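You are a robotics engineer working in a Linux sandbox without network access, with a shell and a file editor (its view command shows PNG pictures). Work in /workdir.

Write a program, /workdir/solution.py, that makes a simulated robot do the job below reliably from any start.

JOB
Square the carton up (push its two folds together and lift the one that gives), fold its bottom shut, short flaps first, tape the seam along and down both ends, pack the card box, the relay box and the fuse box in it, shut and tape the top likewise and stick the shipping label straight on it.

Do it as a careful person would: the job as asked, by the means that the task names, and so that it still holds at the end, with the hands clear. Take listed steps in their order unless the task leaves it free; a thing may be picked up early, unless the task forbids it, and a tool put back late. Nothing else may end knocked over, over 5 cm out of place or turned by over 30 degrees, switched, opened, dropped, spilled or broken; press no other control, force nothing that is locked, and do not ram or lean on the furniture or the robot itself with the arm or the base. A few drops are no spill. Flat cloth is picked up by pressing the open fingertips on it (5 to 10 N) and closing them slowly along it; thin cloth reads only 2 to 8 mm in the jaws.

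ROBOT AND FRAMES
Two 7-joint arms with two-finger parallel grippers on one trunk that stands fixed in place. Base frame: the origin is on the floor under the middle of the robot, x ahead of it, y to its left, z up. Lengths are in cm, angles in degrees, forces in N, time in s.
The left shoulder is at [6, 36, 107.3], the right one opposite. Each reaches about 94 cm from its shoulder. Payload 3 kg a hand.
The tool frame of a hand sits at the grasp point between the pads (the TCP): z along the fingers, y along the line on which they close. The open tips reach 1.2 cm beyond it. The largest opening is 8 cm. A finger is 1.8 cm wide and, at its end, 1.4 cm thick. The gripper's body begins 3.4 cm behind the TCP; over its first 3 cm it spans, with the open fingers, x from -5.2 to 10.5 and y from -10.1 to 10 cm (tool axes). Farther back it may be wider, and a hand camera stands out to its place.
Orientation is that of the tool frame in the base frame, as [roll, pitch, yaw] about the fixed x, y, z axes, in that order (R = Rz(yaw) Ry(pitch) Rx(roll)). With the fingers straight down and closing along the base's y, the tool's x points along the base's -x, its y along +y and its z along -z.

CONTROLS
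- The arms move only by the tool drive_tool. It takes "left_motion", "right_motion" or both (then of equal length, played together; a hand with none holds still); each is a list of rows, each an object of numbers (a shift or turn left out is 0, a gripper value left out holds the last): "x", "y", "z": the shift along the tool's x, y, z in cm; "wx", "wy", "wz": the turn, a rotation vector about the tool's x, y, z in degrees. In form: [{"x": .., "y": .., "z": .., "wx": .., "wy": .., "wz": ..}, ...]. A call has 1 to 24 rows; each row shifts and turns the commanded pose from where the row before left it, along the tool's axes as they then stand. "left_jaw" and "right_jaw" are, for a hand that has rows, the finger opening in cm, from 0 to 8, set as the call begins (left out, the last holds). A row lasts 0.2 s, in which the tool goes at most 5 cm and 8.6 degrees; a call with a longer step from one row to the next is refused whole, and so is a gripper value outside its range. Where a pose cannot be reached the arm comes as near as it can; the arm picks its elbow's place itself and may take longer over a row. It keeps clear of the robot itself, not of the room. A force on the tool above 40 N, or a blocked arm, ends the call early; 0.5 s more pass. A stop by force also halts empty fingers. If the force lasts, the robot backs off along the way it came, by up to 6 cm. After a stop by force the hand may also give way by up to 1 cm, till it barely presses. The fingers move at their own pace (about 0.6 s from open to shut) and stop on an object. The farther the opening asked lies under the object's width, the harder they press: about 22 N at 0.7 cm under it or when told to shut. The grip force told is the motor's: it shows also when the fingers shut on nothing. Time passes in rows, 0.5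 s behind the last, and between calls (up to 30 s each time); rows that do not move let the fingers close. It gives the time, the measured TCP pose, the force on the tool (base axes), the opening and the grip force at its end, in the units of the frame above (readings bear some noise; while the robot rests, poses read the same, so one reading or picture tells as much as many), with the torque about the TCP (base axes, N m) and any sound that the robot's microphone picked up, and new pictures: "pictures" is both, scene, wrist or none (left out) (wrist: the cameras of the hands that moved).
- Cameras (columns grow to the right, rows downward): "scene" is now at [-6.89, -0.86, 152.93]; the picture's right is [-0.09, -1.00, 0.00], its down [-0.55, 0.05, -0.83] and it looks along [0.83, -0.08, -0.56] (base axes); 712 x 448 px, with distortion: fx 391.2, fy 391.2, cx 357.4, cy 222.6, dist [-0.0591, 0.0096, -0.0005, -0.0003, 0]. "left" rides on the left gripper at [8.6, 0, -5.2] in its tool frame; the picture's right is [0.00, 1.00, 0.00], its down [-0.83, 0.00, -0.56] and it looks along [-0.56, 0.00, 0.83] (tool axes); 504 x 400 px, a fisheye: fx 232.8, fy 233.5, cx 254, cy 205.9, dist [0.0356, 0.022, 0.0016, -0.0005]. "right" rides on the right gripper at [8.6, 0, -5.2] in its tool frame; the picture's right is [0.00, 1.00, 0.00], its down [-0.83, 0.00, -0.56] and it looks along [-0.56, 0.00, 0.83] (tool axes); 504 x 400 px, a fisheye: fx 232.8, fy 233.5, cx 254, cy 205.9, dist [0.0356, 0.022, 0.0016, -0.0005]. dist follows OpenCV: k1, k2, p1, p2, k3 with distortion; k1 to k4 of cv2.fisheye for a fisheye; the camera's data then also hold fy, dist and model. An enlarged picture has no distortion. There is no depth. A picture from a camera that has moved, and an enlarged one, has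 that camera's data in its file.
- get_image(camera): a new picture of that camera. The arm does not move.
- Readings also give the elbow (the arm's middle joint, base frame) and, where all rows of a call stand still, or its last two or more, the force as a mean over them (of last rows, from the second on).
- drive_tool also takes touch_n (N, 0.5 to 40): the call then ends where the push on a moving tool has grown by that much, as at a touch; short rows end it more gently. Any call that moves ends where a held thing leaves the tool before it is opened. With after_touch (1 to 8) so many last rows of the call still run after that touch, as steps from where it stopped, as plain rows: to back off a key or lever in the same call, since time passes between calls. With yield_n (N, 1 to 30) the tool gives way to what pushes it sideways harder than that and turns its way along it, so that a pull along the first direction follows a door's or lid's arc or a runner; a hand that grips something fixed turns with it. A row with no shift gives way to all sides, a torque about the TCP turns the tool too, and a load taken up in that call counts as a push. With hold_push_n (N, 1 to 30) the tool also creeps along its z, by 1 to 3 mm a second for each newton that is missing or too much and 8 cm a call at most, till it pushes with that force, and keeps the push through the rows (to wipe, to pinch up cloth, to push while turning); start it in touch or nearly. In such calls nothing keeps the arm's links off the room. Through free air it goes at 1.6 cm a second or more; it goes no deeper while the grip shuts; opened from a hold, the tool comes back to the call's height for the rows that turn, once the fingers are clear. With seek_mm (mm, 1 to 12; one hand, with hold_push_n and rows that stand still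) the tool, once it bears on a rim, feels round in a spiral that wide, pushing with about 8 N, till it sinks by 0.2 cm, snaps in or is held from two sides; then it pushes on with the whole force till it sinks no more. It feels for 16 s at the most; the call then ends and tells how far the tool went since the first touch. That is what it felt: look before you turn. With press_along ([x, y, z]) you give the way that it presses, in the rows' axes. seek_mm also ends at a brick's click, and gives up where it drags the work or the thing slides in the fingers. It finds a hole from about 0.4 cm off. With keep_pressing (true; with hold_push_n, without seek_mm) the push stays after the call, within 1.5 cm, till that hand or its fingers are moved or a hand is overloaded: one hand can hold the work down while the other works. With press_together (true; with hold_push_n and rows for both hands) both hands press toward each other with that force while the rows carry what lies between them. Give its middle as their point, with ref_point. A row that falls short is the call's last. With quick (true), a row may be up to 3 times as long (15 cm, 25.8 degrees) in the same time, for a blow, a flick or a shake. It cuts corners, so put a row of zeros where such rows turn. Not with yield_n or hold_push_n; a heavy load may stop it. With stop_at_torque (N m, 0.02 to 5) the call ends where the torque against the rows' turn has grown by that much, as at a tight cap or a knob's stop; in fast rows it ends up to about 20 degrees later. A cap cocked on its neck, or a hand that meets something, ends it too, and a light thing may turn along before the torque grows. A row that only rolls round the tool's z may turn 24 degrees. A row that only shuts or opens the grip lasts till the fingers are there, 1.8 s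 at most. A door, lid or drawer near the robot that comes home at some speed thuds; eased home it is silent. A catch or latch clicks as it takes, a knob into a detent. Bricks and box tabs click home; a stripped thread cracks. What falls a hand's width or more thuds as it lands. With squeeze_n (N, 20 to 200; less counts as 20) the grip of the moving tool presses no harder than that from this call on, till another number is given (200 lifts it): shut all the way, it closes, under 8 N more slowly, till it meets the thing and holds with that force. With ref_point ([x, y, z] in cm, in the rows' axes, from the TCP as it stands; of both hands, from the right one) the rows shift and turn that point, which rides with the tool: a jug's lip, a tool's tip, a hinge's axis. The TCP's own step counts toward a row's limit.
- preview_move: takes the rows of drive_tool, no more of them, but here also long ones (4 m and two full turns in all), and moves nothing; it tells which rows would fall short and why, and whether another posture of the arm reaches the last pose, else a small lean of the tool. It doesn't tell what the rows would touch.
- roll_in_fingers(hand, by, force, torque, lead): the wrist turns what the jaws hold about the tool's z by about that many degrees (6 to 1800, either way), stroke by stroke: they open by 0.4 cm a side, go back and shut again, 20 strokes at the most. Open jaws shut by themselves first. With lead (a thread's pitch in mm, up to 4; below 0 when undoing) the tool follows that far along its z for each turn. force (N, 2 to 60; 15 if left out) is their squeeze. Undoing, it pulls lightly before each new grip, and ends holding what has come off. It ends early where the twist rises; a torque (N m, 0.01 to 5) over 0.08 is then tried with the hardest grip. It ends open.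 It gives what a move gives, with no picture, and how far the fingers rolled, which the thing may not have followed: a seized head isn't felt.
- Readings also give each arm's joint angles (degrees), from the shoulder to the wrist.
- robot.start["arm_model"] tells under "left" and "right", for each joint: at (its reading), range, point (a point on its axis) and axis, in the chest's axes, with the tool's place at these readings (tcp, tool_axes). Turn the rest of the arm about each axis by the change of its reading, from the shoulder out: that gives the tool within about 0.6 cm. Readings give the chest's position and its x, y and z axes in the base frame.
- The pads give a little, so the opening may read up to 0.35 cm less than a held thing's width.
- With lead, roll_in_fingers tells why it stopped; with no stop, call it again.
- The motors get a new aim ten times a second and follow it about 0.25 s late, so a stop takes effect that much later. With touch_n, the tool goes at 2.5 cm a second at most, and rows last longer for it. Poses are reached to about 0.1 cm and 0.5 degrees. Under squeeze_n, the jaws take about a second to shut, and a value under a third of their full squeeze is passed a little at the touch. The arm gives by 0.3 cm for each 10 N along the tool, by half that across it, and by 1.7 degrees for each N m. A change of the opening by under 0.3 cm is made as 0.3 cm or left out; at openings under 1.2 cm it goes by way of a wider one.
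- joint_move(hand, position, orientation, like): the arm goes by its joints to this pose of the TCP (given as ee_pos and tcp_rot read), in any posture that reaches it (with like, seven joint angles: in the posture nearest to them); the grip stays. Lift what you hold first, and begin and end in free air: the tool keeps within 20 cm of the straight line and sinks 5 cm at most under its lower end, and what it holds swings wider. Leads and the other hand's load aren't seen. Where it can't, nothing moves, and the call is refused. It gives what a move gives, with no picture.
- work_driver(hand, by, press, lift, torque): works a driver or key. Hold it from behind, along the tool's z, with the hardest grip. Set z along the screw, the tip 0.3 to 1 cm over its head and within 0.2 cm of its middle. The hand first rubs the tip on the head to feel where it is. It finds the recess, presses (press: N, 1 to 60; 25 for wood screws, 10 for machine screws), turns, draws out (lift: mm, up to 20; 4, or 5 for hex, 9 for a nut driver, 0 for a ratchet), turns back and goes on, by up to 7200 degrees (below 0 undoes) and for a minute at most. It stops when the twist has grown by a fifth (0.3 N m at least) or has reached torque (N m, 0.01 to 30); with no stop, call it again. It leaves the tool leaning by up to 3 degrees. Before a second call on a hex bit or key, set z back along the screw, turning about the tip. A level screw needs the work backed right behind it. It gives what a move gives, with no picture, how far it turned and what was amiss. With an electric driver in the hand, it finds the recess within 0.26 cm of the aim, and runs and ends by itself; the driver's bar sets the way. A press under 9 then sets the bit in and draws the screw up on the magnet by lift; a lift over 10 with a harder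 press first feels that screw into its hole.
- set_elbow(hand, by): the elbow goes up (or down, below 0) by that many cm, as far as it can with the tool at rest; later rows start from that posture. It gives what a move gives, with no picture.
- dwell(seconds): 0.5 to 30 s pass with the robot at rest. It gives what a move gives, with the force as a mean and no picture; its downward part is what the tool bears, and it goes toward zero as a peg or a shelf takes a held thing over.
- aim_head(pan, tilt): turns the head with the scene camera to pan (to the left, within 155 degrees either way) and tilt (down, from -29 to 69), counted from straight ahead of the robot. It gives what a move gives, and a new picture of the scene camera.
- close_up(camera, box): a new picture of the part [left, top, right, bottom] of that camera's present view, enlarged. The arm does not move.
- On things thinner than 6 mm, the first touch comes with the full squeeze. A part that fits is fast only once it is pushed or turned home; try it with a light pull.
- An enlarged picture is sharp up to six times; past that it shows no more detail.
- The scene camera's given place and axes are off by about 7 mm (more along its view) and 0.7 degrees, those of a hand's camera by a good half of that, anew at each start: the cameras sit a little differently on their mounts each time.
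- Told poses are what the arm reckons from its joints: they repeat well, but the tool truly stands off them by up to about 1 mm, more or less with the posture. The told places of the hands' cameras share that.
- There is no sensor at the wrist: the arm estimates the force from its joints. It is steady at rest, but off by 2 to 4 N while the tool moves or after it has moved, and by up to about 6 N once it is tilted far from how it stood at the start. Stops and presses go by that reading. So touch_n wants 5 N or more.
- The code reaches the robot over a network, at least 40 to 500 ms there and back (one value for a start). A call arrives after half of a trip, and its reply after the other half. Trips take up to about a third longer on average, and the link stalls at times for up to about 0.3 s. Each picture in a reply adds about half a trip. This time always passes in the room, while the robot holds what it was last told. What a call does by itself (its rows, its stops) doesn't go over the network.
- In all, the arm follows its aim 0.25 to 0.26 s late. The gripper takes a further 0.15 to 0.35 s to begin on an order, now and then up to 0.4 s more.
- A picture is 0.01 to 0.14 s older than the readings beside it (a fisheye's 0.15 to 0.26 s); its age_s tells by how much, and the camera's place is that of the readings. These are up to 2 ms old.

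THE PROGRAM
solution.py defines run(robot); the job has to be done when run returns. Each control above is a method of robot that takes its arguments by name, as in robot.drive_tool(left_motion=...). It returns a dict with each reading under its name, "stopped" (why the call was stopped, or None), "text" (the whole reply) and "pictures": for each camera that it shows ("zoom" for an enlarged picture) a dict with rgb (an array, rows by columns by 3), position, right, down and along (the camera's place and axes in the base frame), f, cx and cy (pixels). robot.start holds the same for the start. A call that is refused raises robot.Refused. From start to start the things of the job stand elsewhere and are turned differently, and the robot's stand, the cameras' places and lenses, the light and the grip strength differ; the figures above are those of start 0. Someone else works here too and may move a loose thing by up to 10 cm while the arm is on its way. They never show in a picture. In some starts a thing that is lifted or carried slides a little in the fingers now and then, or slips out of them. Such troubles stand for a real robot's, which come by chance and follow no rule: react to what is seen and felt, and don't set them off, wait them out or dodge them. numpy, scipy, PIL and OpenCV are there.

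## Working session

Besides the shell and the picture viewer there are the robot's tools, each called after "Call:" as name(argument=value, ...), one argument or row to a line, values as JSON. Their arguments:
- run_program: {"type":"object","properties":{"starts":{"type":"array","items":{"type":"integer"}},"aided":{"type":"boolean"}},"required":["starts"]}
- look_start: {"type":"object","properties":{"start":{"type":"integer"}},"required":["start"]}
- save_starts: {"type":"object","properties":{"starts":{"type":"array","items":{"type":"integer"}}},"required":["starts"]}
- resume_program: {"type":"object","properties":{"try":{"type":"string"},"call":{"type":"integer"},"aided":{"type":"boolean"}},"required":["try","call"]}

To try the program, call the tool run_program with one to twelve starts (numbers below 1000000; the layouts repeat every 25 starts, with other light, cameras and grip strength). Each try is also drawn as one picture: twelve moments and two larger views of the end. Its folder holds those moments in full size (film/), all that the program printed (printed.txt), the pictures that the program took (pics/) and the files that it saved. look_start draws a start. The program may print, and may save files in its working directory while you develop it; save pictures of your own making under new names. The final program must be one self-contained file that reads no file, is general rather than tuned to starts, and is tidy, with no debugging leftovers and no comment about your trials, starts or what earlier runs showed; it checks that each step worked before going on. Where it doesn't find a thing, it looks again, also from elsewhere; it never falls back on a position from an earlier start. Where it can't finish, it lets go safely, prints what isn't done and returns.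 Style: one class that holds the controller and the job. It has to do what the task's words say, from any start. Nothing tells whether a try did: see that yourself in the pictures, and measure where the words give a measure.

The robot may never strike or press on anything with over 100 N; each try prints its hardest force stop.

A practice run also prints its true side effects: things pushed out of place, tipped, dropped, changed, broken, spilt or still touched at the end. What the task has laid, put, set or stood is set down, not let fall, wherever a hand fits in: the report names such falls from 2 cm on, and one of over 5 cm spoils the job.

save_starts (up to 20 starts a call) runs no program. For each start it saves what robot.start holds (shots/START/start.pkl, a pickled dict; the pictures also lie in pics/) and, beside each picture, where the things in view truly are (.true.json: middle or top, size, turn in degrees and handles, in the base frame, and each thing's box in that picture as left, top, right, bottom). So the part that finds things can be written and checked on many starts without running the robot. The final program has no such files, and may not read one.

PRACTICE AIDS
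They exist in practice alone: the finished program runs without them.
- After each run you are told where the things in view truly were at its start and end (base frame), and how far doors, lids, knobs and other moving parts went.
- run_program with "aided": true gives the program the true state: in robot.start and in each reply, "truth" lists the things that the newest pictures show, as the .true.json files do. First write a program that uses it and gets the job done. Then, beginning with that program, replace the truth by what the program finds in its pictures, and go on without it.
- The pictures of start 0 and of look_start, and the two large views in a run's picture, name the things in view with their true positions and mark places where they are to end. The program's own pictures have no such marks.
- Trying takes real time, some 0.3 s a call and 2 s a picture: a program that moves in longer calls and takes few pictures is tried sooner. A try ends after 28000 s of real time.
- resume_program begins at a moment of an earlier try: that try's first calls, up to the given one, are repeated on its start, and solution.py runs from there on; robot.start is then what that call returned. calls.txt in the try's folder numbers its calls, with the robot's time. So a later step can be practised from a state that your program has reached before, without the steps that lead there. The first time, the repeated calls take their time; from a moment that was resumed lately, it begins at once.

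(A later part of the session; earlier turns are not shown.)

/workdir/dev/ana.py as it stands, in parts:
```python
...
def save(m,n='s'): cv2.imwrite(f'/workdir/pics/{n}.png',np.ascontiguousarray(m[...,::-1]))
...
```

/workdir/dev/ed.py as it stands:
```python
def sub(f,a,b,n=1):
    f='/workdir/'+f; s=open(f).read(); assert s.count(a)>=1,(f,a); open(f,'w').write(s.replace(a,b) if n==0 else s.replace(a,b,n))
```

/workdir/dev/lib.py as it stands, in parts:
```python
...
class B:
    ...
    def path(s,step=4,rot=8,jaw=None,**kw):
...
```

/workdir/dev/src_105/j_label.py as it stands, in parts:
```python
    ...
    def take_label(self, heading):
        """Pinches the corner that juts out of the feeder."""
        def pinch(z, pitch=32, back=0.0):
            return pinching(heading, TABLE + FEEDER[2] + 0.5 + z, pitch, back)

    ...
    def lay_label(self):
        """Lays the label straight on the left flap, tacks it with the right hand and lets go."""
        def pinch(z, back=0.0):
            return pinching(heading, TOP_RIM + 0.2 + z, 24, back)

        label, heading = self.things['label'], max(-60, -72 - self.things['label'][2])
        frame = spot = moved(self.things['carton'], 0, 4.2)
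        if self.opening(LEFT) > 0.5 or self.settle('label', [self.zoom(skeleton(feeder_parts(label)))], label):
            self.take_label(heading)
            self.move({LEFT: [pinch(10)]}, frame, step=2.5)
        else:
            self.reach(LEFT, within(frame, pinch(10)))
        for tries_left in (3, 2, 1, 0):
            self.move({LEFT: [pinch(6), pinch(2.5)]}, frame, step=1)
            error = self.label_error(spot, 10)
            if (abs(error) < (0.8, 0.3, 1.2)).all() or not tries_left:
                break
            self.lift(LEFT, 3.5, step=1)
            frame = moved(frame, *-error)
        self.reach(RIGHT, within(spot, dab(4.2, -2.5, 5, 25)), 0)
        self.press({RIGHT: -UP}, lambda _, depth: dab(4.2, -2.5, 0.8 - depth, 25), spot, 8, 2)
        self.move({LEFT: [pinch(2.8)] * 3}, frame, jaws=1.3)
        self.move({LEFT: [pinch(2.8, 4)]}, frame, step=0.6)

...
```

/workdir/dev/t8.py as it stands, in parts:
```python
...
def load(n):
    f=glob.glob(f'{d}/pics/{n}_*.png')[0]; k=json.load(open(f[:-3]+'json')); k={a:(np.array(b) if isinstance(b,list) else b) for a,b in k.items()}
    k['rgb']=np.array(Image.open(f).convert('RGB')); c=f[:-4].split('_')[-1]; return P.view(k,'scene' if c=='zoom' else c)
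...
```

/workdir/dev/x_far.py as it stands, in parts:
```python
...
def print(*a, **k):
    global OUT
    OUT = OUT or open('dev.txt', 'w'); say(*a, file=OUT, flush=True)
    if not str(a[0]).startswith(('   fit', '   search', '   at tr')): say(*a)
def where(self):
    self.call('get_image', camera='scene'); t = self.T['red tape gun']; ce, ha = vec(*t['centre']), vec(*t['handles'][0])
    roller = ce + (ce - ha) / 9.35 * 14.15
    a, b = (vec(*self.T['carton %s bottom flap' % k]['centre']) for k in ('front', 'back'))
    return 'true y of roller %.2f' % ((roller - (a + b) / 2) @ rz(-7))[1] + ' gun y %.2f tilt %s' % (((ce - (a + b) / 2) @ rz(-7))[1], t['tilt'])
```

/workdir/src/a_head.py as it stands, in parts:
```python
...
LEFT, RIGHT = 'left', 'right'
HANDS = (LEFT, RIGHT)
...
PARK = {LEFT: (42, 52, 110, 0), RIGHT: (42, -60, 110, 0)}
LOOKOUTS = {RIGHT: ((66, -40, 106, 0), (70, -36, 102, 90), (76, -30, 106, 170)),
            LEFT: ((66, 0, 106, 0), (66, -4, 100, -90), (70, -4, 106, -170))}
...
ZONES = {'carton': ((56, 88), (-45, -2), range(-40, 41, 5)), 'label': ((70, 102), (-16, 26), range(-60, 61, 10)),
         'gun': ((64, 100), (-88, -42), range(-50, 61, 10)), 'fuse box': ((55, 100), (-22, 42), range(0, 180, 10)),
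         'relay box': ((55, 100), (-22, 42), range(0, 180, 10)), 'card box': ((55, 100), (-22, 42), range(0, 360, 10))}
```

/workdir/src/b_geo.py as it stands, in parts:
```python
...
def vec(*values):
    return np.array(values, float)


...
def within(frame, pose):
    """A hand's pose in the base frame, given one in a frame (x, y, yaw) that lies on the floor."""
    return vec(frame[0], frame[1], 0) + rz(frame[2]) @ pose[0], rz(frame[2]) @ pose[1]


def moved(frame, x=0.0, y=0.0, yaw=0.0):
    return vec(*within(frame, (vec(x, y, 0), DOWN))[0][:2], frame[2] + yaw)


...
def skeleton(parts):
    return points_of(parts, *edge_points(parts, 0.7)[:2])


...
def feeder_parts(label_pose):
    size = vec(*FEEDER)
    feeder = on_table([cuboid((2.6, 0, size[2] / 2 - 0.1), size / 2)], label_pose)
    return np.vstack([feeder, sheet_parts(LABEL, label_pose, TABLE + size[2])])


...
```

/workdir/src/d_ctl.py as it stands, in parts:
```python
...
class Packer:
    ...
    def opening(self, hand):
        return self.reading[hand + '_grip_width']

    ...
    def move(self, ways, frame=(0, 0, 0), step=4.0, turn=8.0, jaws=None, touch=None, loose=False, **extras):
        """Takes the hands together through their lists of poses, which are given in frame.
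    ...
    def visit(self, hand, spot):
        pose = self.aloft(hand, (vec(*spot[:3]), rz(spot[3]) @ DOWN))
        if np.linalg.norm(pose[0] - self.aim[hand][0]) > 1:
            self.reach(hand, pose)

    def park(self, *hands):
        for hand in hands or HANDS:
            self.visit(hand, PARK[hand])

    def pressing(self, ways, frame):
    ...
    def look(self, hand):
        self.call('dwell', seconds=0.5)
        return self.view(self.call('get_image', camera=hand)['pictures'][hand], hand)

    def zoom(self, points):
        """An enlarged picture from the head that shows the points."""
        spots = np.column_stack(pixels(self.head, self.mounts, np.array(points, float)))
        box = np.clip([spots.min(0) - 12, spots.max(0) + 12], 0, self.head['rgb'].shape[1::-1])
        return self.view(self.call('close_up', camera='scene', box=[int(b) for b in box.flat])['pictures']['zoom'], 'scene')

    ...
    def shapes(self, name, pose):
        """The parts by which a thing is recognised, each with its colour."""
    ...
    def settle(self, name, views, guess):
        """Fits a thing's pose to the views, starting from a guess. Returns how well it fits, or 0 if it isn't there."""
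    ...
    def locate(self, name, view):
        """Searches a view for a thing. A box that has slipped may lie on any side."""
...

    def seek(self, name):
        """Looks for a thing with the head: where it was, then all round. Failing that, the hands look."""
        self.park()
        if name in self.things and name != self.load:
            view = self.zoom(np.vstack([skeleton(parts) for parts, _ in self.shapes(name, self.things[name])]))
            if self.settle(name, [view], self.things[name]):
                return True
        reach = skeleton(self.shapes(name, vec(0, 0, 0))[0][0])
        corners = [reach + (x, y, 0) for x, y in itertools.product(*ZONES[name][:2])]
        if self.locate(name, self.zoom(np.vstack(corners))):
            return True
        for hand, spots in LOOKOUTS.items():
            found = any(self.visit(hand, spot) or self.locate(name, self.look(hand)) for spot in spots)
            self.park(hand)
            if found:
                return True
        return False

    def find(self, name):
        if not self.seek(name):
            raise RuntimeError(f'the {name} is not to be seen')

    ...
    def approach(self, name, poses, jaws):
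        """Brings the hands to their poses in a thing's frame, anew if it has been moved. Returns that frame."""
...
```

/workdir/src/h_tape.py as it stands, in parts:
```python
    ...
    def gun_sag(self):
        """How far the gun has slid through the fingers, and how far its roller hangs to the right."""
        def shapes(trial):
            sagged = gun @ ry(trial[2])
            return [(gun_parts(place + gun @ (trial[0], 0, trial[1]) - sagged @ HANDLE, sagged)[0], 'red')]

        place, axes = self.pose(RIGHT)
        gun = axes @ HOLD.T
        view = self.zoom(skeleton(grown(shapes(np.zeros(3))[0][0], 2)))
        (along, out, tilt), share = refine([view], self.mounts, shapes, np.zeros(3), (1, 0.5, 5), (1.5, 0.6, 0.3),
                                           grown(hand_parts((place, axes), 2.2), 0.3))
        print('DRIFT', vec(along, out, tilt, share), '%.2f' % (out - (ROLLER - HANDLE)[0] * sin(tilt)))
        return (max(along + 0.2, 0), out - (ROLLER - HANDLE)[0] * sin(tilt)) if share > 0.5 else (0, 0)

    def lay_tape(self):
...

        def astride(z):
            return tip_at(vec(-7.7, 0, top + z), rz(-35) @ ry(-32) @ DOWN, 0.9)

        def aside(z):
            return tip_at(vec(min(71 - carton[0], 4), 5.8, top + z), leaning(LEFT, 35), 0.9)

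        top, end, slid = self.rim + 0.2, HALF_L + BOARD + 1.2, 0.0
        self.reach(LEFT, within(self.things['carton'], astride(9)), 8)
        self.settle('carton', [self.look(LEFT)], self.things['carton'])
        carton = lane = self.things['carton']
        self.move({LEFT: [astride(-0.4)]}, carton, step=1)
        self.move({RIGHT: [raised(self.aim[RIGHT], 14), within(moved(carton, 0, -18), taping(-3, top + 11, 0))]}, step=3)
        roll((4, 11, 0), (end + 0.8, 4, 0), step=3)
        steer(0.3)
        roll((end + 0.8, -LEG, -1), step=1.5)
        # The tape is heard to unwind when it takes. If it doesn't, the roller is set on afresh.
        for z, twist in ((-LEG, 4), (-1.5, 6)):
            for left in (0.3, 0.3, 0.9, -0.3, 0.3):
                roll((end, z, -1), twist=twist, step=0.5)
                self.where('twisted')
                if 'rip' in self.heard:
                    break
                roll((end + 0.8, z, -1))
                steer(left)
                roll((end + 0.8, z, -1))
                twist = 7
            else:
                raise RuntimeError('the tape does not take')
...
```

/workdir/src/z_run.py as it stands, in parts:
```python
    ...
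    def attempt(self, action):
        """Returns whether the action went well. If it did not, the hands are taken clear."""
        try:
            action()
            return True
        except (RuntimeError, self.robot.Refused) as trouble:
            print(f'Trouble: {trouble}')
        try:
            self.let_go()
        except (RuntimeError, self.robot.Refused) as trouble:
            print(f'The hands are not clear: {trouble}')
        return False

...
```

```bash
cd /workdir; python3 - <<'E'
import sys; sys.path.insert(0,'dev')
from ed import sub
sub('src/d_ctl.py','''        for hand in hands or HANDS:
            self.visit(hand, PARK[hand])
''','''        for hand in itertools.filterfalse(self.holds, hands or HANDS):
            self.visit(hand, PARK[hand])
''')
s=open('src/d_ctl.py').read()
i=s.index('    def seek(self, name):'); j=s.index('    def find(self, name):')
s=s[:i]+'''    def glance(self, name):
        """Looks for a thing with the head: where it was, then all round."""
        if name in self.things and name != self.load:
            view = self.zoom(np.vstack([skeleton(parts) for parts, _ in self.shapes(name, self.things[name])]))
            if self.settle(name, [view], self.things[name]):
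                return True
        reach = skeleton(self.shapes(name, vec(0, 0, 0))[0][0])
        corners = [reach + (x, y, 0) for x, y in itertools.product(*ZONES[name][:2])]
        return self.locate(name, self.zoom(np.vstack(corners)))

    def seek(self, name):
        """Takes the free hands out of the way and looks for a thing. If the head doesn't see it, they look."""
        self.park()
        found = self.glance(name)
        for hand in itertools.filterfalse(self.holds, LOOKOUTS):
            found = found or any(self.visit(hand, spot) or self.locate(name, self.look(hand)) for spot in LOOKOUTS[hand])
            self.park(hand)
        return found

'''+s[j:]
open('src/d_ctl.py','w').write(s)
sub('src/h_tape.py','''        self.reach(LEFT, within(self.things['carton'], astride(9)), 8)
        self.settle('carton', [self.look(LEFT)], self.things['carton'])
        carton = lane = self.things['carton']
''','''        carton = lane = self.approach('carton', {LEFT: astride(9)}, 8)
        if (abs(carton - self.bench) > (2.5, 4, 8)).any():
            raise RuntimeError('the carton has been moved')
''')
sub('src/j_label.py','''        frame = spot = moved(self.things['carton'], 0, 4.2)
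        if self.opening(LEFT) > 0.5 or self.settle('label', [self.zoom(skeleton(feeder_parts(label)))], label):
            self.take_label(heading)
            self.move({LEFT: [pinch(10)]}, frame, step=2.5)
        else:
            self.reach(LEFT, within(frame, pinch(10)))
''','''        on_feeder = self.opening(LEFT) > 0.5 or self.settle('label', [self.zoom(skeleton(feeder_parts(label)))], label)
        if on_feeder:
            self.take_label(heading)
        self.glance('carton')
        frame = spot = moved(self.things['carton'], 0, 4.2)
        if on_feeder:
            self.move({LEFT: [pinch(10)]}, frame, step=2.5)
        else:
            self.reach(LEFT, within(frame, pinch(10)))
''')
sub('src/z_run.py','except (RuntimeError, self.robot.Refused) as trouble','except (RuntimeError, ValueError, self.robot.Refused) as trouble',0)
s=open('src/h_tape.py').read()
s=''.join(l for l in s.splitlines(True) if 'self.where(' not in l and "print('DRIFT" not in l)
open('src/h_tape.py','w').write(s)
E
cp -r src dev/src_111
python3 dev/build.py dev
```

```text
1804 lines
```

Call:
run_program(
  starts=[51,54,56,57,59,60,61,62,65,67,72,73],
)

```text
start 51: the program ran to its end; ended at 917 s after 506 calls; force stops 0; side effects: none; picture: runs/111_start51/film.png
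truly, at the start (base frame, cm): carton middle [73.8, -23.5, 74.2], turned -90.0 degrees; card box middle [71.0, -4.4, 75.8], turned -173.0 degrees; carton inside top [69.3, -23.5, 82.8], turned -90.0 degrees; relay box middle [79.2, 15.0, 75.4], turned -67.0 degrees; fuse box middle [68.6, 14.2, 75.6], turned 149.0 degrees; shipping label middle [86.8, 1.0, 81.5], turned -90.0 degrees; carton back bottom flap middle [64.4, -40.5, 75.2], turned to 0.0 degrees (shut 90.0, open 0.0); carton right bottom flap middle [64.8, -44.0, 74.5], turned to -0.0 degrees (shut 90.0, open 0.0); carton front bottom flap middle [64.4, -23.5, 74.2], turned to 0.0 degrees (shut 90.0, open 0.0); carton left bottom flap middle [64.8, -20.0, 74.9], turned to 0.0 degrees (shut 90.0, open 0.0); carton back wall middle [73.8, -40.5, 75.2], turned to 178.0 degrees (shut 90.0, open 0.0); carton left wall middle [73.8, -20.0, 74.9], turned to 2.0 degrees (shut 90.0, open 0.0); carton back top flap middle [83.2, -40.5, 75.2], turned to 0.0 degrees (shut 90.0, open 0.0); carton front top flap middle [83.2, -23.5, 74.2], turned to 0.0 degrees (shut 90.0, open 0.0); carton left top flap middle [82.8, -20.0, 74.9], turned to 0.0 degrees (shut 90.0, open 0.0)
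truly, at the end (base frame, cm): carton middle [69.0, -11.6, 79.2], turned -6.0 degrees; shipping label middle [69.0, -16.1, 84.5], turned -97.0 degrees
truly, parts that move: carton back bottom flap turns from 90 (shut) to 0 (open) degrees: 0 at the start, 0 to 90.3 on the way, 90 at the end; carton right bottom flap turns from 90 (shut) to 0 (open) degrees: -0 at the start, -0 to 170.4 on the way, 89.7 at the end; carton front bottom flap turns from 90 (shut) to 0 (open) degrees: 0 at the start, 0 to 90.3 on the way, 90 at the end; carton left bottom flap turns from 90 (shut) to 0 (open) degrees: 0 at the start, 0 to 162.8 on the way, 89.7 at the end; carton back wall turns from 90 (shut) to 0 (open) degrees: 178 at the start, 46.7 to 178 on the way, 91.2 at the end; carton left wall turns from 90 (shut) to 0 (open) degrees: 2 at the start, 2 to 133.3 on the way, 88.8 at the end; carton back top flap turns from 90 (shut) to 0 (open) degrees: 0 at the start, -90.8 to 90.3 on the way, 89.9 at the end; carton front top flap turns from 90 (shut) to 0 (open) degrees: 0 at the start, -90.9 to 90.3 on the way, 90.2 at the end
end at stage 16

start 54: the program ran to its end; ended at 1041 s after 515 calls; force stops 0; side effects: none; picture: runs/111_start54/film.png
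truly, at the start (base frame, cm): carton middle [69.7, -19.7, 74.2], turned -75.0 degrees; card box middle [68.2, -1.7, 75.8], turned -2.0 degrees; carton inside top [65.4, -20.9, 82.8], turned -75.0 degrees; relay box middle [70.2, 13.7, 75.4], turned -9.0 degrees; fuse box middle [69.3, 24.4, 75.6], turned -81.0 degrees; shipping label middle [89.8, 4.4, 81.5], turned -118.0 degrees; carton front bottom flap middle [60.7, -22.2, 74.2], turned to 0.0 degrees (shut 90.0, open 0.0); carton left bottom flap middle [60.1, -18.7, 74.9], turned to 0.0 degrees (shut 90.0, open 0.0); carton back bottom flap middle [65.2, -38.6, 75.2], turned to 0.0 degrees (shut 90.0, open 0.0); carton left wall middle [68.8, -16.3, 74.9], turned to 2.0 degrees (shut 90.0, open 0.0); carton back wall middle [74.2, -36.1, 75.2], turned to 178.0 degrees (shut 90.0, open 0.0); carton left top flap middle [77.4, -13.9, 74.9], turned to 0.0 degrees (shut 90.0, open 0.0); carton front top flap middle [78.8, -17.2, 74.2], turned to 0.0 degrees (shut 90.0, open 0.0); carton back top flap middle [83.3, -33.6, 75.2], turned to 0.0 degrees (shut 90.0, open 0.0)
truly, at the end (base frame, cm): carton middle [68.0, -11.4, 79.2], turned -5.0 degrees; carton inside top [67.2, -20.0, 74.8], turned -5.0 degrees; shipping label middle [68.6, -16.0, 84.5], turned -96.0 degrees
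truly, parts that move: carton front bottom flap turns from 90 (shut) to 0 (open) degrees: 0 at the start, 0 to 90.3 on the way, 90 at the end; carton left bottom flap turns from 90 (shut) to 0 (open) degrees: 0 at the start, 0 to 165.7 on the way, 89.7 at the end; carton back bottom flap turns from 90 (shut) to 0 (open) degrees: 0 at the start, -0.1 to 90.2 on the way, 90 at the end; carton left wall turns from 90 (shut) to 0 (open) degrees: 2 at the start, 2 to 133.7 on the way, 91.4 at the end; carton back wall turns from 90 (shut) to 0 (open) degrees: 178 at the start, 46.3 to 178 on the way, 88.6 at the end; carton left top flap turns from 90 (shut) to 0 (open) degrees: 0 at the start, 0 to 128.9 on the way, 89.9 at the end; carton front top flap turns from 90 (shut) to 0 (open) degrees: 0 at the start, -91 to 90.3 on the way, 90.2 at the end; carton back top flap turns from 90 (shut) to 0 (open) degrees: 0 at the start, -90.8 to 90.1 on the way, 89.8 at the end
end at stage 16

start 56: the program ran to its end; ended at 941 s after 518 calls; force stops 0; side effects: none; picture: runs/111_start56/film.png
truly, at the start (base frame, cm): carton middle [66.1, -23.2, 74.2], turned -87.0 degrees; card box middle [70.3, -0.7, 75.8], turned 2.0 degrees; carton inside top [61.7, -23.5, 82.8], turned -87.0 degrees; relay box middle [67.5, 24.6, 75.4], turned -122.0 degrees; fuse box middle [62.8, 9.2, 75.6], turned -171.0 degrees; shipping label middle [88.3, 2.2, 81.5], turned -55.0 degrees; carton front bottom flap middle [56.7, -23.8, 74.2], turned to 0.0 degrees (shut 90.0, open 0.0); carton left bottom flap middle [56.9, -20.2, 74.9], turned to 0.0 degrees (shut 90.0, open 0.0); carton back bottom flap middle [57.7, -40.7, 75.2], turned to 0.0 degrees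 (shut 90.0, open 0.0); carton left wall middle [65.9, -19.7, 74.9], turned to 2.0 degrees (shut 90.0, open 0.0); carton back wall middle [67.1, -40.2, 75.2], turned to 178.0 degrees (shut 90.0, open 0.0); carton left top flap middle [74.9, -19.2, 74.9], turned to 0.0 degrees (shut 90.0, open 0.0); carton front top flap middle [75.5, -22.7, 74.2], turned to 0.0 degrees (shut 90.0, open 0.0); carton back top flap middle [76.4, -39.7, 75.2], turned to 0.0 degrees (shut 90.0, open 0.0)
truly, at the end (base frame, cm): carton middle [69.3, -11.3, 79.2], turned -7.0 degrees; shipping label middle [69.1, -15.7, 84.5], turned -97.0 degrees
truly, parts that move: carton front bottom flap turns from 90 (shut) to 0 (open) degrees: 0 at the start, 0 to 90.3 on the way, 90 at the end; carton left bottom flap turns from 90 (shut) to 0 (open) degrees: 0 at the start, 0 to 168.4 on the way, 89.7 at the end; carton back bottom flap turns from 90 (shut) to 0 (open) degrees: 0 at the start, 0 to 90.3 on the way, 90 at the end; carton left wall turns from 90 (shut) to 0 (open) degrees: 2 at the start, 2 to 133.9 on the way, 89.2 at the end; carton back wall turns from 90 (shut) to 0 (open) degrees: 178 at the start, 46.1 to 178 on the way, 90.8 at the end; carton left top flap turns from 90 (shut) to 0 (open) degrees: 0 at the start, 0 to 126.6 on the way, 89.8 at the end; carton front top flap turns from 90 (shut) to 0 (open) degrees: 0 at the start, -90.6 to 90.3 on the way, 90.1 at the end; carton back top flap turns from 90 (shut) to 0 (open) degrees: 0 at the start, -90.8 to 90.3 on the way, 89.8 at the end
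end at stage 16

start 57: the program ran to its end; ended at 922 s after 502 calls; force stops 0; side effects: none; picture: runs/111_start57/film.png
truly, at the start (base frame, cm): carton middle [72.5, -16.7, 74.2], turned -73.0 degrees; card box middle [65.2, 4.4, 75.8], turned 12.0 degrees; carton inside top [68.2, -18.0, 82.8], turned -73.0 degrees; relay box middle [74.1, 13.4, 75.4], turned 2.0 degrees; fuse box middle [74.3, 27.4, 75.6], turned 69.0 degrees; shipping label middle [85.8, 13.7, 81.5], turned -101.0 degrees; carton front bottom flap middle [63.5, -19.4, 74.2], turned to 0.0 degrees (shut 90.0, open 0.0); carton left bottom flap middle [62.9, -15.9, 74.9], turned to 0.0 degrees (shut 90.0, open 0.0); carton back bottom flap middle [68.4, -35.7, 75.2], turned to 0.0 degrees (shut 90.0, open 0.0); carton left wall middle [71.5, -13.3, 74.9], turned to 2.0 degrees (shut 90.0, open 0.0); carton back wall middle [77.4, -33.0, 75.2], turned to 178.0 degrees (shut 90.0, open 0.0); carton left top flap middle [80.1, -10.7, 74.9], turned to 0.0 degrees (shut 90.0, open 0.0); carton front top flap middle [81.5, -14.0, 74.2], turned to 0.0 degrees (shut 90.0, open 0.0); label feeder middle [88.3, 13.2, 77.7], turned -101.0 degrees; carton back top flap middle [86.4, -30.2, 75.2], turned to 0.0 degrees (shut 90.0, open 0.0)
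truly, at the end (base frame, cm): carton middle [68.9, -10.8, 79.2], turned -4.0 degrees; shipping label middle [69.1, -15.2, 84.5], turned -94.0 degrees
truly, parts that move: carton front bottom flap turns from 90 (shut) to 0 (open) degrees: 0 at the start, 0 to 90.3 on the way, 90 at the end; carton left bottom flap turns from 90 (shut) to 0 (open) degrees: 0 at the start, 0 to 167.3 on the way, 89.7 at the end; carton back bottom flap turns from 90 (shut) to 0 (open) degrees: 0 at the start, -0.1 to 90.3 on the way, 90 at the end; carton left wall turns from 90 (shut) to 0 (open) degrees: 2 at the start, 2 to 133.3 on the way, 87.9 at the end; carton back wall turns from 90 (shut) to 0 (open) degrees: 178 at the start, 46.7 to 178 on the way, 92.1 at the end; carton left top flap turns from 90 (shut) to 0 (open) degrees: 0 at the start, 0 to 127.1 on the way, 89.8 at the end; carton front top flap turns from 90 (shut) to 0 (open) degrees: 0 at the start, -90.9 to 90.2 on the way, 90.1 at the end; carton back top flap turns from 90 (shut) to 0 (open) degrees: 0 at the start, -91 to 90.2 on the way, 89.9 at the end
end at stage 16

start 59: the program ran to its end; ended at 972 s after 536 calls; force stops 0; side effects: none; picture: runs/111_start59/film.png
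truly, at the start (base frame, cm): carton middle [73.8, -28.5, 74.2], turned -90.0 degrees; card box middle [77.2, -8.1, 75.8], turned 93.0 degrees; carton inside top [69.3, -28.5, 82.8], turned -90.0 degrees; relay box middle [82.1, 9.9, 75.4], turned -93.0 degrees; fuse box middle [64.1, 5.9, 75.6], turned -100.0 degrees; shipping label middle [86.8, -4.0, 81.5], turned -90.0 degrees; label feeder middle [89.4, -4.0, 77.7], turned -90.0 degrees; carton back bottom flap middle [64.4, -45.5, 75.2], turned to 0.0 degrees (shut 90.0, open 0.0); carton front bottom flap middle [64.4, -28.5, 74.2], turned to 0.0 degrees (shut 90.0, open 0.0); carton left bottom flap middle [64.8, -25.0, 74.9], turned to 0.0 degrees (shut 90.0, open 0.0); carton right bottom flap middle [64.8, -49.0, 74.5], turned to -0.0 degrees (shut 90.0, open 0.0); carton back wall middle [73.8, -45.5, 75.2], turned to 178.0 degrees (shut 90.0, open 0.0); carton left wall middle [73.8, -25.0, 74.9], turned to 2.0 degrees (shut 90.0, open 0.0)
truly, at the end (base frame, cm): carton middle [69.4, -12.1, 79.2], turned -7.0 degrees; shipping label middle [68.9, -16.4, 84.5], turned -98.0 degrees
truly, parts that move: carton back bottom flap turns from 90 (shut) to 0 (open) degrees: 0 at the start, 0 to 90.3 on the way, 90 at the end; carton front bottom flap turns from 90 (shut) to 0 (open) degrees: 0 at the start, 0 to 90.3 on the way, 90 at the end; carton left bottom flap turns from 90 (shut) to 0 (open) degrees: 0 at the start, 0 to 163.9 on the way, 89.7 at the end; carton right bottom flap turns from 90 (shut) to 0 (open) degrees: -0 at the start, -0 to 168.3 on the way, 89.7 at the end; carton back wall turns from 90 (shut) to 0 (open) degrees: 178 at the start, 46.3 to 178 on the way, 89.5 at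 the end; carton left wall turns from 90 (shut) to 0 (open) degrees: 2 at the start, 2 to 133.7 on the way, 90.5 at the end; carton back top flap turns from 90 (shut) to 0 (open) degrees: 0 at the start, -91.1 to 90.1 on the way, 89.7 at the end; carton front top flap turns from 90 (shut) to 0 (open) degrees: 0 at the start, -90.1 to 90.1 on the way, 90 at the end
end at stage 16

start 60: the program ran to its end; ended at 941 s after 502 calls; force stops 0; side effects: none; picture: runs/111_start60/film.png
truly, at the start (base frame, cm): carton middle [73.8, -13.5, 74.2], turned -90.0 degrees; card box middle [68.3, 5.0, 75.8], turned 4.0 degrees; carton inside top [69.3, -13.5, 82.8], turned -90.0 degrees; relay box middle [65.6, 23.7, 75.4], turned 88.0 degrees; fuse box middle [79.4, 20.5, 75.6], turned 1.0 degrees; shipping label middle [86.8, 11.0, 81.5], turned -90.0 degrees; carton back bottom flap middle [64.4, -30.5, 75.2], turned to 0.0 degrees (shut 90.0, open 0.0); carton right bottom flap middle [64.8, -34.0, 74.5], turned to -0.0 degrees (shut 90.0, open 0.0); carton back wall middle [73.8, -30.5, 75.2], turned to 178.0 degrees (shut 90.0, open 0.0); carton front bottom flap middle [64.4, -13.5, 74.2], turned to 0.0 degrees (shut 90.0, open 0.0); carton left bottom flap middle [64.8, -10.0, 74.9], turned to 0.0 degrees (shut 90.0, open 0.0); carton left wall middle [73.8, -10.0, 74.9], turned to 2.0 degrees (shut 90.0, open 0.0); carton back top flap middle [83.2, -30.5, 75.2], turned to 0.0 degrees (shut 90.0, open 0.0); carton front top flap middle [83.2, -13.5, 74.2], turned to 0.0 degrees (shut 90.0, open 0.0); carton left top flap middle [82.8, -10.0, 74.9], turned to 0.0 degrees (shut 90.0, open 0.0); red tape gun middle [75.7, -55.6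, 76.9], turned 10.0 degrees
truly, at the end (base frame, cm): carton middle [69.6, -11.5, 79.2], turned -6.0 degrees; carton inside top [68.7, -20.2, 74.8], turned -6.0 degrees; shipping label middle [69.5, -15.9, 84.5], turned -97.0 degrees
truly, parts that move: carton back bottom flap turns from 90 (shut) to 0 (open) degrees: 0 at the start, -0.2 to 90.3 on the way, 90 at the end; carton right bottom flap turns from 90 (shut) to 0 (open) degrees: -0 at the start, -0 to 170.8 on the way, 89.7 at the end; carton back wall turns from 90 (shut) to 0 (open) degrees: 178 at the start, 46.2 to 178 on the way, 90.4 at the end; carton front bottom flap turns from 90 (shut) to 0 (open) degrees: 0 at the start, 0 to 90.3 on the way, 90 at the end; carton left bottom flap turns from 90 (shut) to 0 (open) degrees: 0 at the start, 0 to 162.8 on the way, 89.7 at the end; carton left wall turns from 90 (shut) to 0 (open) degrees: 2 at the start, 2 to 133.8 on the way, 89.6 at the end; carton back top flap turns from 90 (shut) to 0 (open) degrees: 0 at the start, -91.4 to 90.3 on the way, 90 at the end; carton front top flap turns from 90 (shut) to 0 (open) degrees: 0 at the start, -90.6 to 90.3 on the way, 90.2 at the end
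end at stage 16

start 61: the program ran to its end; ended at 920 s after 502 calls; force stops 0; side effects: none; picture: runs/111_start61/film.png
truly, at the start (base frame, cm): carton middle [66.0, -20.0, 74.2], turned -87.0 degrees; card box middle [71.7, 1.0, 75.8], turned 16.0 degrees; carton inside top [61.5, -20.2, 82.8], turned -87.0 degrees; relay box middle [68.7, 9.6, 75.4], turned 0.0 degrees; fuse box middle [68.4, 19.4, 75.6], turned -36.0 degrees; shipping label middle [89.3, 9.4, 81.5], turned -70.0 degrees; carton back bottom flap middle [57.4, -37.4, 75.2], turned to 0.0 degrees (shut 90.0, open 0.0); carton front bottom flap middle [56.6, -20.4, 74.2], turned to 0.0 degrees (shut 90.0, open 0.0); carton left bottom flap middle [56.8, -16.9, 74.9], turned to 0.0 degrees (shut 90.0, open 0.0); carton back wall middle [66.8, -36.9, 75.2], turned to 178.0 degrees (shut 90.0, open 0.0); carton left wall middle [65.8, -16.4, 74.9], turned to 2.0 degrees (shut 90.0, open 0.0); carton back top flap middle [76.1, -36.5, 75.2], turned to 0.0 degrees (shut 90.0, open 0.0); carton front top flap middle [75.4, -19.5, 74.2], turned to 0.0 degrees (shut 90.0, open 0.0); carton left top flap middle [74.8, -16.0, 74.9], turned to 0.0 degrees (shut 90.0, open 0.0); label feeder middle [91.7, 10.3, 77.7], turned -70.0 degrees
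truly, at the end (base frame, cm): carton middle [69.1, -10.8, 79.2], turned -5.0 degrees; shipping label middle [69.2, -15.2, 84.5], turned -95.0 degrees
truly, parts that move: carton back bottom flap turns from 90 (shut) to 0 (open) degrees: 0 at the start, -0.1 to 90.3 on the way, 90 at the end; carton front bottom flap turns from 90 (shut) to 0 (open) degrees: 0 at the start, 0 to 90.3 on the way, 90 at the end; carton left bottom flap turns from 90 (shut) to 0 (open) degrees: 0 at the start, 0 to 162.5 on the way, 89.7 at the end; carton back wall turns from 90 (shut) to 0 (open) degrees: 178 at the start, 46.8 to 178 on the way, 90.5 at the end; carton left wall turns from 90 (shut) to 0 (open) degrees: 2 at the start, 2 to 133.2 on the way, 89.5 at the end; carton back top flap turns from 90 (shut) to 0 (open) degrees: 0 at the start, -92 to 90.3 on the way, 89.9 at the end; carton front top flap turns from 90 (shut) to 0 (open) degrees: 0 at the start, -89.8 to 90.3 on the way, 90.2 at the end; carton left top flap turns from 90 (shut) to 0 (open) degrees: 0 at the start, -0.7 to 125.6 on the way, 89.9 at the end
end at stage 16

start 62: the program ran to its end; ended at 991 s after 509 calls; force stops 0; side effects: none; picture: runs/111_start62/film.png
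truly, at the start (base frame, cm): carton middle [73.8, -18.5, 74.2], turned -90.0 degrees; card box middle [68.3, 0.0, 75.8], turned 4.0 degrees; carton inside top [69.3, -18.5, 82.8], turned -90.0 degrees; relay box middle [62.1, 16.6, 75.4], turned 14.0 degrees; fuse box middle [76.8, 23.3, 75.6], turned -42.0 degrees; shipping label middle [86.8, 6.0, 81.5], turned -90.0 degrees; carton back bottom flap middle [64.4, -35.5, 75.2], turned to 0.0 degrees (shut 90.0, open 0.0); carton front bottom flap middle [64.4, -18.5, 74.2], turned to 0.0 degrees (shut 90.0, open 0.0); carton left bottom flap middle [64.8, -15.0, 74.9], turned to 0.0 degrees (shut 90.0, open 0.0); carton right bottom flap middle [64.8, -39.0, 74.5], turned to -0.0 degrees (shut 90.0, open 0.0); carton back wall middle [73.8, -35.5, 75.2], turned to 178.0 degrees (shut 90.0, open 0.0); carton left wall middle [73.8, -15.0, 74.9], turned to 2.0 degrees (shut 90.0, open 0.0)
truly, at the end (base frame, cm): carton middle [68.7, -10.7, 79.2], turned -4.0 degrees; carton inside top [68.1, -19.3, 74.8], turned -4.0 degrees; shipping label middle [69.0, -15.1, 84.5], turned -95.0 degrees
truly, parts that move: carton back bottom flap turns from 90 (shut) to 0 (open) degrees: 0 at the start, -0.2 to 90.3 on the way, 90 at the end; carton front bottom flap turns from 90 (shut) to 0 (open) degrees: 0 at the start, 0 to 90.3 on the way, 90 at the end; carton left bottom flap turns from 90 (shut) to 0 (open) degrees: 0 at the start, 0 to 164.7 on the way, 89.7 at the end; carton right bottom flap turns from 90 (shut) to 0 (open) degrees: -0 at the start, -0 to 170.5 on the way, 89.8 at the end; carton back wall turns from 90 (shut) to 0 (open) degrees: 178 at the start, 46.8 to 178 on the way, 91.8 at the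 end; carton left wall turns from 90 (shut) to 0 (open) degrees: 2 at the start, 2 to 133.2 on the way, 88.2 at the end; carton back top flap turns from 90 (shut) to 0 (open) degrees: 0 at the start, -91.2 to 90.3 on the way, 89.9 at the end; carton front top flap turns from 90 (shut) to 0 (open) degrees: 0 at the start, -90.8 to 90.3 on the way, 90.2 at the end
end at stage 16

start 65: the program ran to its end; ended at 962 s after 552 calls; force stops 0; side effects: none; picture: runs/111_start65/film.png
truly, at the start (base frame, cm): card box middle [64.8, -7.1, 75.8], turned 178.0 degrees; carton inside top [69.3, -23.5, 82.8], turned -90.0 degrees; relay box middle [67.3, 3.5, 75.4], turned -4.0 degrees; fuse box middle [67.5, 20.3, 75.6], turned 157.0 degrees; shipping label middle [86.8, 1.0, 81.5], turned -90.0 degrees; carton front bottom flap middle [64.4, -23.5, 74.2], turned to 0.0 degrees (shut 90.0, open 0.0); carton left bottom flap middle [64.8, -20.0, 74.9], turned to 0.0 degrees (shut 90.0, open 0.0); carton back bottom flap middle [64.4, -40.5, 75.2], turned to 0.0 degrees (shut 90.0, open 0.0); carton right bottom flap middle [64.8, -44.0, 74.5], turned to -0.0 degrees (shut 90.0, open 0.0); carton left wall middle [73.8, -20.0, 74.9], turned to 2.0 degrees (shut 90.0, open 0.0); carton back wall middle [73.8, -40.5, 75.2], turned to 178.0 degrees (shut 90.0, open 0.0)
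truly, at the end (base frame, cm): carton middle [69.0, -11.4, 79.2], turned -7.0 degrees; carton inside top [68.0, -20.0, 74.8], turned -7.0 degrees; shipping label middle [68.8, -15.8, 84.5], turned -97.0 degrees
truly, parts that move: carton front bottom flap turns from 90 (shut) to 0 (open) degrees: 0 at the start, 0 to 90.3 on the way, 90 at the end; carton left bottom flap turns from 90 (shut) to 0 (open) degrees: 0 at the start, 0 to 164.2 on the way, 89.8 at the end; carton back bottom flap turns from 90 (shut) to 0 (open) degrees: 0 at the start, -0.1 to 90.3 on the way, 90 at the end; carton right bottom flap turns from 90 (shut) to 0 (open) degrees: -0 at the start, -0 to 168.4 on the way, 89.7 at the end; carton left wall turns from 90 (shut) to 0 (open) degrees: 2 at the start, 2 to 134.1 on the way, 90 at the end; carton back wall turns from 90 (shut) to 0 (open) degrees: 178 at the start, 45.9 to 178 on the way, 90 at the end; carton back top flap turns from 90 (shut) to 0 (open) degrees: 0 at the start, -90.6 to 90.3 on the way, 90 at the end; carton front top flap turns from 90 (shut) to 0 (open) degrees: 0 at the start, -90.8 to 90.3 on the way, 90.2 at the end
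Trouble: stopped in row 4 (right hand): the held thing left the tool; the commanded pose is now the measured one
end at stage 16

start 67: the program ran to its end; ended at 915 s after 512 calls; force stops 0; side effects: none; picture: runs/111_start67/film.png
truly, at the start (base frame, cm): card box middle [71.6, -7.2, 75.8], turned 0.0 degrees; carton inside top [66.7, -27.4, 82.8], turned -94.0 degrees; relay box middle [63.1, 1.8, 75.4], turned -10.0 degrees; fuse box middle [76.8, 16.9, 75.6], turned -41.0 degrees; shipping label middle [85.8, -2.3, 81.5], turned -89.0 degrees; carton back bottom flap middle [60.6, -44.0, 75.2], turned to 0.0 degrees (shut 90.0, open 0.0); carton front bottom flap middle [61.8, -27.1, 74.2], turned to 0.0 degrees (shut 90.0, open 0.0); carton left bottom flap middle [62.4, -23.6, 74.9], turned to 0.0 degrees (shut 90.0, open 0.0); carton right bottom flap middle [60.8, -47.6, 74.5], turned to -0.0 degrees (shut 90.0, open 0.0); carton back wall middle [70.0, -44.7, 75.2], turned to 178.0 degrees (shut 90.0, open 0.0); carton left wall middle [71.4, -24.2, 74.9], turned to 2.0 degrees (shut 90.0, open 0.0); carton back top flap middle [79.4, -45.3, 75.2], turned to 0.0 degrees (shut 90.0, open 0.0); carton front top flap middle [80.5, -28.3, 74.2], turned to 0.0 degrees (shut 90.0, open 0.0); carton left top flap middle [80.3, -24.8, 74.9], turned to 0.0 degrees (shut 90.0, open 0.0)
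truly, at the end (base frame, cm): carton middle [69.3, -11.4, 79.2], turned -8.0 degrees; shipping label middle [69.1, -15.8, 84.5], turned -97.0 degrees
truly, parts that move: carton back bottom flap turns from 90 (shut) to 0 (open) degrees: 0 at the start, -0.1 to 90.3 on the way, 90 at the end; carton front bottom flap turns from 90 (shut) to 0 (open) degrees: 0 at the start, 0 to 90.3 on the way, 90 at the end; carton left bottom flap turns from 90 (shut) to 0 (open) degrees: 0 at the start, 0 to 168.7 on the way, 89.7 at the end; carton right bottom flap turns from 90 (shut) to 0 (open) degrees: -0 at the start, -0 to 167.1 on the way, 89.8 at the end; carton back wall turns from 90 (shut) to 0 (open) degrees: 178 at the start, 47.2 to 178 on the way, 90.4 at the end; carton left wall turns from 90 (shut) to 0 (open) degrees: 2 at the start, 2 to 132.8 on the way, 89.6 at the end; carton back top flap turns from 90 (shut) to 0 (open) degrees: 0 at the start, -91.3 to 90.3 on the way, 90 at the end; carton front top flap turns from 90 (shut) to 0 (open) degrees: 0 at the start, -91.6 to 90.3 on the way, 90.2 at the end
end at stage 16

start 72: the program ran to its end; ended at 1306 s after 614 calls; force stops 0; side effects: none; picture: runs/111_start72/film.png
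truly, at the start (base frame, cm): carton middle [74.6, -23.3, 74.2], turned -97.0 degrees; card box middle [75.5, 4.4, 75.8], turned 74.0 degrees; carton inside top [70.2, -22.7, 82.8], turned -97.0 degrees; relay box middle [62.7, 12.7, 75.4], turned 135.0 degrees; fuse box middle [69.4, 24.1, 75.6], turned 167.0 degrees; shipping label middle [88.0, 7.9, 81.5], turned -80.0 degrees; carton back bottom flap middle [63.2, -39.0, 75.2], turned to 0.0 degrees (shut 90.0, open 0.0); carton right bottom flap middle [63.2, -42.5, 74.5], turned to -0.0 degrees (shut 90.0, open 0.0); carton back wall middle [72.5, -40.1, 75.2], turned to 178.0 degrees (shut 90.0, open 0.0); carton front bottom flap middle [65.3, -22.1, 74.2], turned to 0.0 degrees (shut 90.0, open 0.0); carton left bottom flap middle [66.1, -18.7, 74.9], turned to 0.0 degrees (shut 90.0, open 0.0); carton left wall middle [75.0, -19.8, 74.9], turned to 2.0 degrees (shut 90.0, open 0.0); carton back top flap middle [81.8, -41.3, 75.2], turned to 0.0 degrees (shut 90.0, open 0.0); carton front top flap middle [83.9, -24.4, 74.2], turned to 0.0 degrees (shut 90.0, open 0.0); carton left top flap middle [84.0, -20.9, 74.9], turned to 0.0 degrees (shut 90.0, open 0.0); red tape gun middle [77.1, -62.4, 76.9], turned 5.0 degrees
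truly, at the end (base frame, cm): carton middle [68.6, -11.0, 79.2], turned -6.0 degrees; shipping label middle [68.3, -15.4, 84.5], turned -97.0 degrees
truly, parts that move: carton back bottom flap turns from 90 (shut) to 0 (open) degrees: 0 at the start, 0 to 90.3 on the way, 90 at the end; carton right bottom flap turns from 90 (shut) to 0 (open) degrees: -0 at the start, -0 to 170.9 on the way, 89.7 at the end; carton back wall turns from 90 (shut) to 0 (open) degrees: 178 at the start, 46 to 178 on the way, 89.2 at the end; carton front bottom flap turns from 90 (shut) to 0 (open) degrees: 0 at the start, 0 to 90.3 on the way, 90 at the end; carton left bottom flap turns from 90 (shut) to 0 (open) degrees: 0 at the start, 0 to 164.6 on the way, 89.8 at the end; carton left wall turns from 90 (shut) to 0 (open) degrees: 2 at the start, 2 to 134 on the way, 90.8 at the end; carton back top flap turns from 90 (shut) to 0 (open) degrees: 0 at the start, -91.4 to 90.3 on the way, 90 at the end; carton front top flap turns from 90 (shut) to 0 (open) degrees: 0 at the start, -90.7 to 90.3 on the way, 90.2 at the end
Trouble: stopped in row 9 (right hand): the held thing left the tool; the commanded pose is now the measured one
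Trouble: stopped in row 10 (right hand): the held thing left the tool; the commanded pose is now the measured one
Trouble: stopped in row 11 (right hand): the held thing left the tool; the commanded pose is now the measured one
end at stage 16

start 73: the program ran to its end; ended at 1135 s after 551 calls; force stops 0; side effects: none; picture: runs/111_start73/film.png
truly, at the start (base frame, cm): carton middle [72.5, -27.4, 74.2], turned -86.0 degrees; card box middle [73.7, -8.7, 75.8], turned 0.0 degrees; carton inside top [68.1, -27.7, 82.8], turned -86.0 degrees; relay box middle [72.1, 1.7, 75.4], turned -1.0 degrees; fuse box middle [75.7, 18.2, 75.6], turned -156.0 degrees; shipping label middle [88.0, -3.7, 81.5], turned -72.0 degrees; carton front bottom flap middle [63.2, -28.0, 74.2], turned to 0.0 degrees (shut 90.0, open 0.0); carton left bottom flap middle [63.3, -24.5, 74.9], turned to 0.0 degrees (shut 90.0, open 0.0); carton back bottom flap middle [64.3, -44.9, 75.2], turned to 0.0 degrees (shut 90.0, open 0.0); carton left wall middle [72.3, -23.9, 74.9], turned to 2.0 degrees (shut 90.0, open 0.0); carton back wall middle [73.7, -44.3, 75.2], turned to 178.0 degrees (shut 90.0, open 0.0); carton left top flap middle [81.3, -23.2, 74.9], turned to 0.0 degrees (shut 90.0, open 0.0); carton front top flap middle [81.9, -26.7, 74.2], turned to 0.0 degrees (shut 90.0, open 0.0); carton back top flap middle [83.1, -43.7, 75.2], turned to 0.0 degrees (shut 90.0, open 0.0)
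truly, at the end (base frame, cm): carton middle [71.1, -11.0, 79.2], turned -9.0 degrees; shipping label middle [70.5, -15.3, 84.5], turned -100.0 degrees
truly, parts that move: carton front bottom flap turns from 90 (shut) to 0 (open) degrees: 0 at the start, 0 to 90.3 on the way, 90 at the end; carton left bottom flap turns from 90 (shut) to 0 (open) degrees: 0 at the start, 0 to 165.6 on the way, 89.7 at the end; carton back bottom flap turns from 90 (shut) to 0 (open) degrees: 0 at the start, -0.2 to 90.3 on the way, 90 at the end; carton left wall turns from 90 (shut) to 0 (open) degrees: 2 at the start, 2 to 132.9 on the way, 91.2 at the end; carton back wall turns from 90 (shut) to 0 (open) degrees: 178 at the start, 47.1 to 178 on the way, 88.8 at the end; carton left top flap turns from 90 (shut) to 0 (open) degrees: 0 at the start, 0 to 126.5 on the way, 89.9 at the end; carton front top flap turns from 90 (shut) to 0 (open) degrees: 0 at the start, -90.8 to 90.3 on the way, 90.2 at the end; carton back top flap turns from 90 (shut) to 0 (open) degrees: 0 at the start, -91 to 90.3 on the way, 89.9 at the end
end at stage 16
```

```bash
cd /workdir; cat > dev/ends.py <<'E'
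# ends.py RUN -> pics/s.png: the last zoom of each try that shows the whole shut carton
from PIL import Image, ImageDraw; import glob,sys,json,numpy as np
ds=sorted(glob.glob(f'/workdir/runs/{sys.argv[1]}_*')); W=Image.new('RGB',(1500,330*((len(ds)+3)//4)))
for k,d in enumerate(ds):
    for f in sorted(glob.glob(d+'/pics/*zoom.png'))[::-1]:
        c=json.load(open(f[:-3]+'json')); im=Image.open(f)
        P=np.array([(x,y,z) for x in (54,81) for y in (-31,-9) for z in (74,85)],float)-c['position']
        u=c['f']*(P@c['right'])/(P@c['along'])+c['cx']; v=c['f']*(P@c['down'])/(P@c['along'])+c['cy']
        if u.min()>-40 and u.max()<im.width+40 and v.min()>-40 and v.max()<im.height+40: break
    i=im.crop((int(u.min())-10,int(v.min())-10,int(u.max())+10,int(v.max())+10)).resize((375,330),Image.LANCZOS); ImageDraw.Draw(i).text((4,4),d.split('_')[-1],fill='yellow'); W.paste(i,(k%4*375,k//4*330))
W.save('/workdir/pics/s.png')
E
python3 dev/ends.py 111; python3 dev/tapes.py 111 | cut -c1-140
```

```text
start51  L10 -1 -2 0 5R 6R 6 0 0 P(1.2 -6>4R) 1R L8 2R 0 -1 P(1.2 -1>-7R) -7R
start51  L11 0 -2 0 7R 5R 6 0 0 P(1.3 -6>3R) 0R L9 1R 1 0 P(0.6 0>-7R) -6RS
start54  L8 2 3 3 9R 9R 7 2 2 P(1.3 -5>4R) 6R L6 6R 2 -1R P(0.6 -1>-8) -4R
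start54  L7 4 3 4 10R 9R 10R 2 4 P(1.2 -3>5) 7R L6 5R 5 2 P(0.4 2>-6R) -2R
start56  L10 0 0 0 6R 7R 7 0 1 P(1.2 -3>6R) 3R L8 2R 1 -2 P(0.7 -2>-9R) -8R
start56  L9 0 1 0 8R 7R 7 0 1 P(1.2 -4>4R) 2R L7 2R 1 2 P(0.5 2>-5R) -6RS
start57  L11 1 0 0 8R 7R 7 3 4 P(1.2 -2>7R) 5R L6 5R 2 2 P(1.2 2>-4R) -3R
start57  L11 1 1 1 7R 6R 6 1 3 P(1.2 -2>8R) 4R L9 3R 1 0 P(0.8 0>-8R) -6RS
start59  L10 -3 -2 -2 4R 5R 4 -1 -1 P(1.1 -5>3R) 2R L6 1R -1 -3 P(0.6 -3>-10R) -8R
start59  L9 -3 -2 -3 3R 2R 2 -3 -1 P(1.1 -6>3R) -1R L7 0R -2 -2 P(0.8 -2>-9R) -8RS
start60  L10 0 0 1 7R 5R 6 1 1 P(1.3 -5>3R) 2R L7 2R 0 2 P(0.4 2>-7R) -5R
start60  L10 -1 0 1 7R 6R 6 0 2 P(1.4 -4>5R) 2R L9 2R -1 0 P(0.6 0>-8R) -7RS
start61  L12 4 4 5 8R 10R 8 4 5 P(1.2 -2>8R) 6R L8 7R 5 6 P(0.7 6>-1R) 1R
start61  L13 4 4 5 9R 9R 8 4 5 P(1.4 -2>6R) 5R L10 4R 4 4 P(0.7 4>-3R) -2R
start62  L8 -1 -1 -1 5R 4R 4 -1 1 P(1.3 -5>5R) 0R L7 1R 0 -1 P(1.1 -1>-8R) -7R
start62  L8 0 -1 0 6R 5R 5 -1 1 P(1.2 -4>5R) 1R L9 2R 0 -2 P(0.8 -2>-11R) -12RS
start65  L8 1 1 2 9R 8R 8 2 2 P(1.3 -3>6R) 2R L6 2R 2 0 P(1.0 0>-9R) -6R
start65  L8 0
start65  L7 2 1 1 8R 8R 7 1 1 P(1.1 -4>5R) 3R L7 3R 2 1 P(0.6 1>-7R) -5R
start67  L12 3 2 2 8R 8R 7 2 2 P(1.5 0>10R) 4R L10 5R 4 4 P(0.2 4>-4R) -2R
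start67  L10 1 2 2 8R 7R 7 3 2 P(1.3 -1>10R) 4R L7 3R 4 4 P(0.3 4>-4R) -3RS
start72  L10 1 0 1 6R 5R 5 0 0 P(1.5 -4>5R) 2R L9 2R 1 0 P(0.9 0>-7R) -6R
start72  L11 0
start72  L9 0 1 -1 6R 5R 5 2 2 P(1.5 -4>5R) 3R L10 1R 2 1 P(0.6 1>-8R) -8R
start73  L11 2 2 2 8R 7R 7 2 2 P(1.3 -1>9R) 4R L8 3R 4 2 P(1.0 2>-4R) -3R
start73  L12 1 2 2 7R 7R 6 1 2 P(1.3 0>10R) 4R L8 3R 3 3 P(0.7 3>-5R) -3R
```

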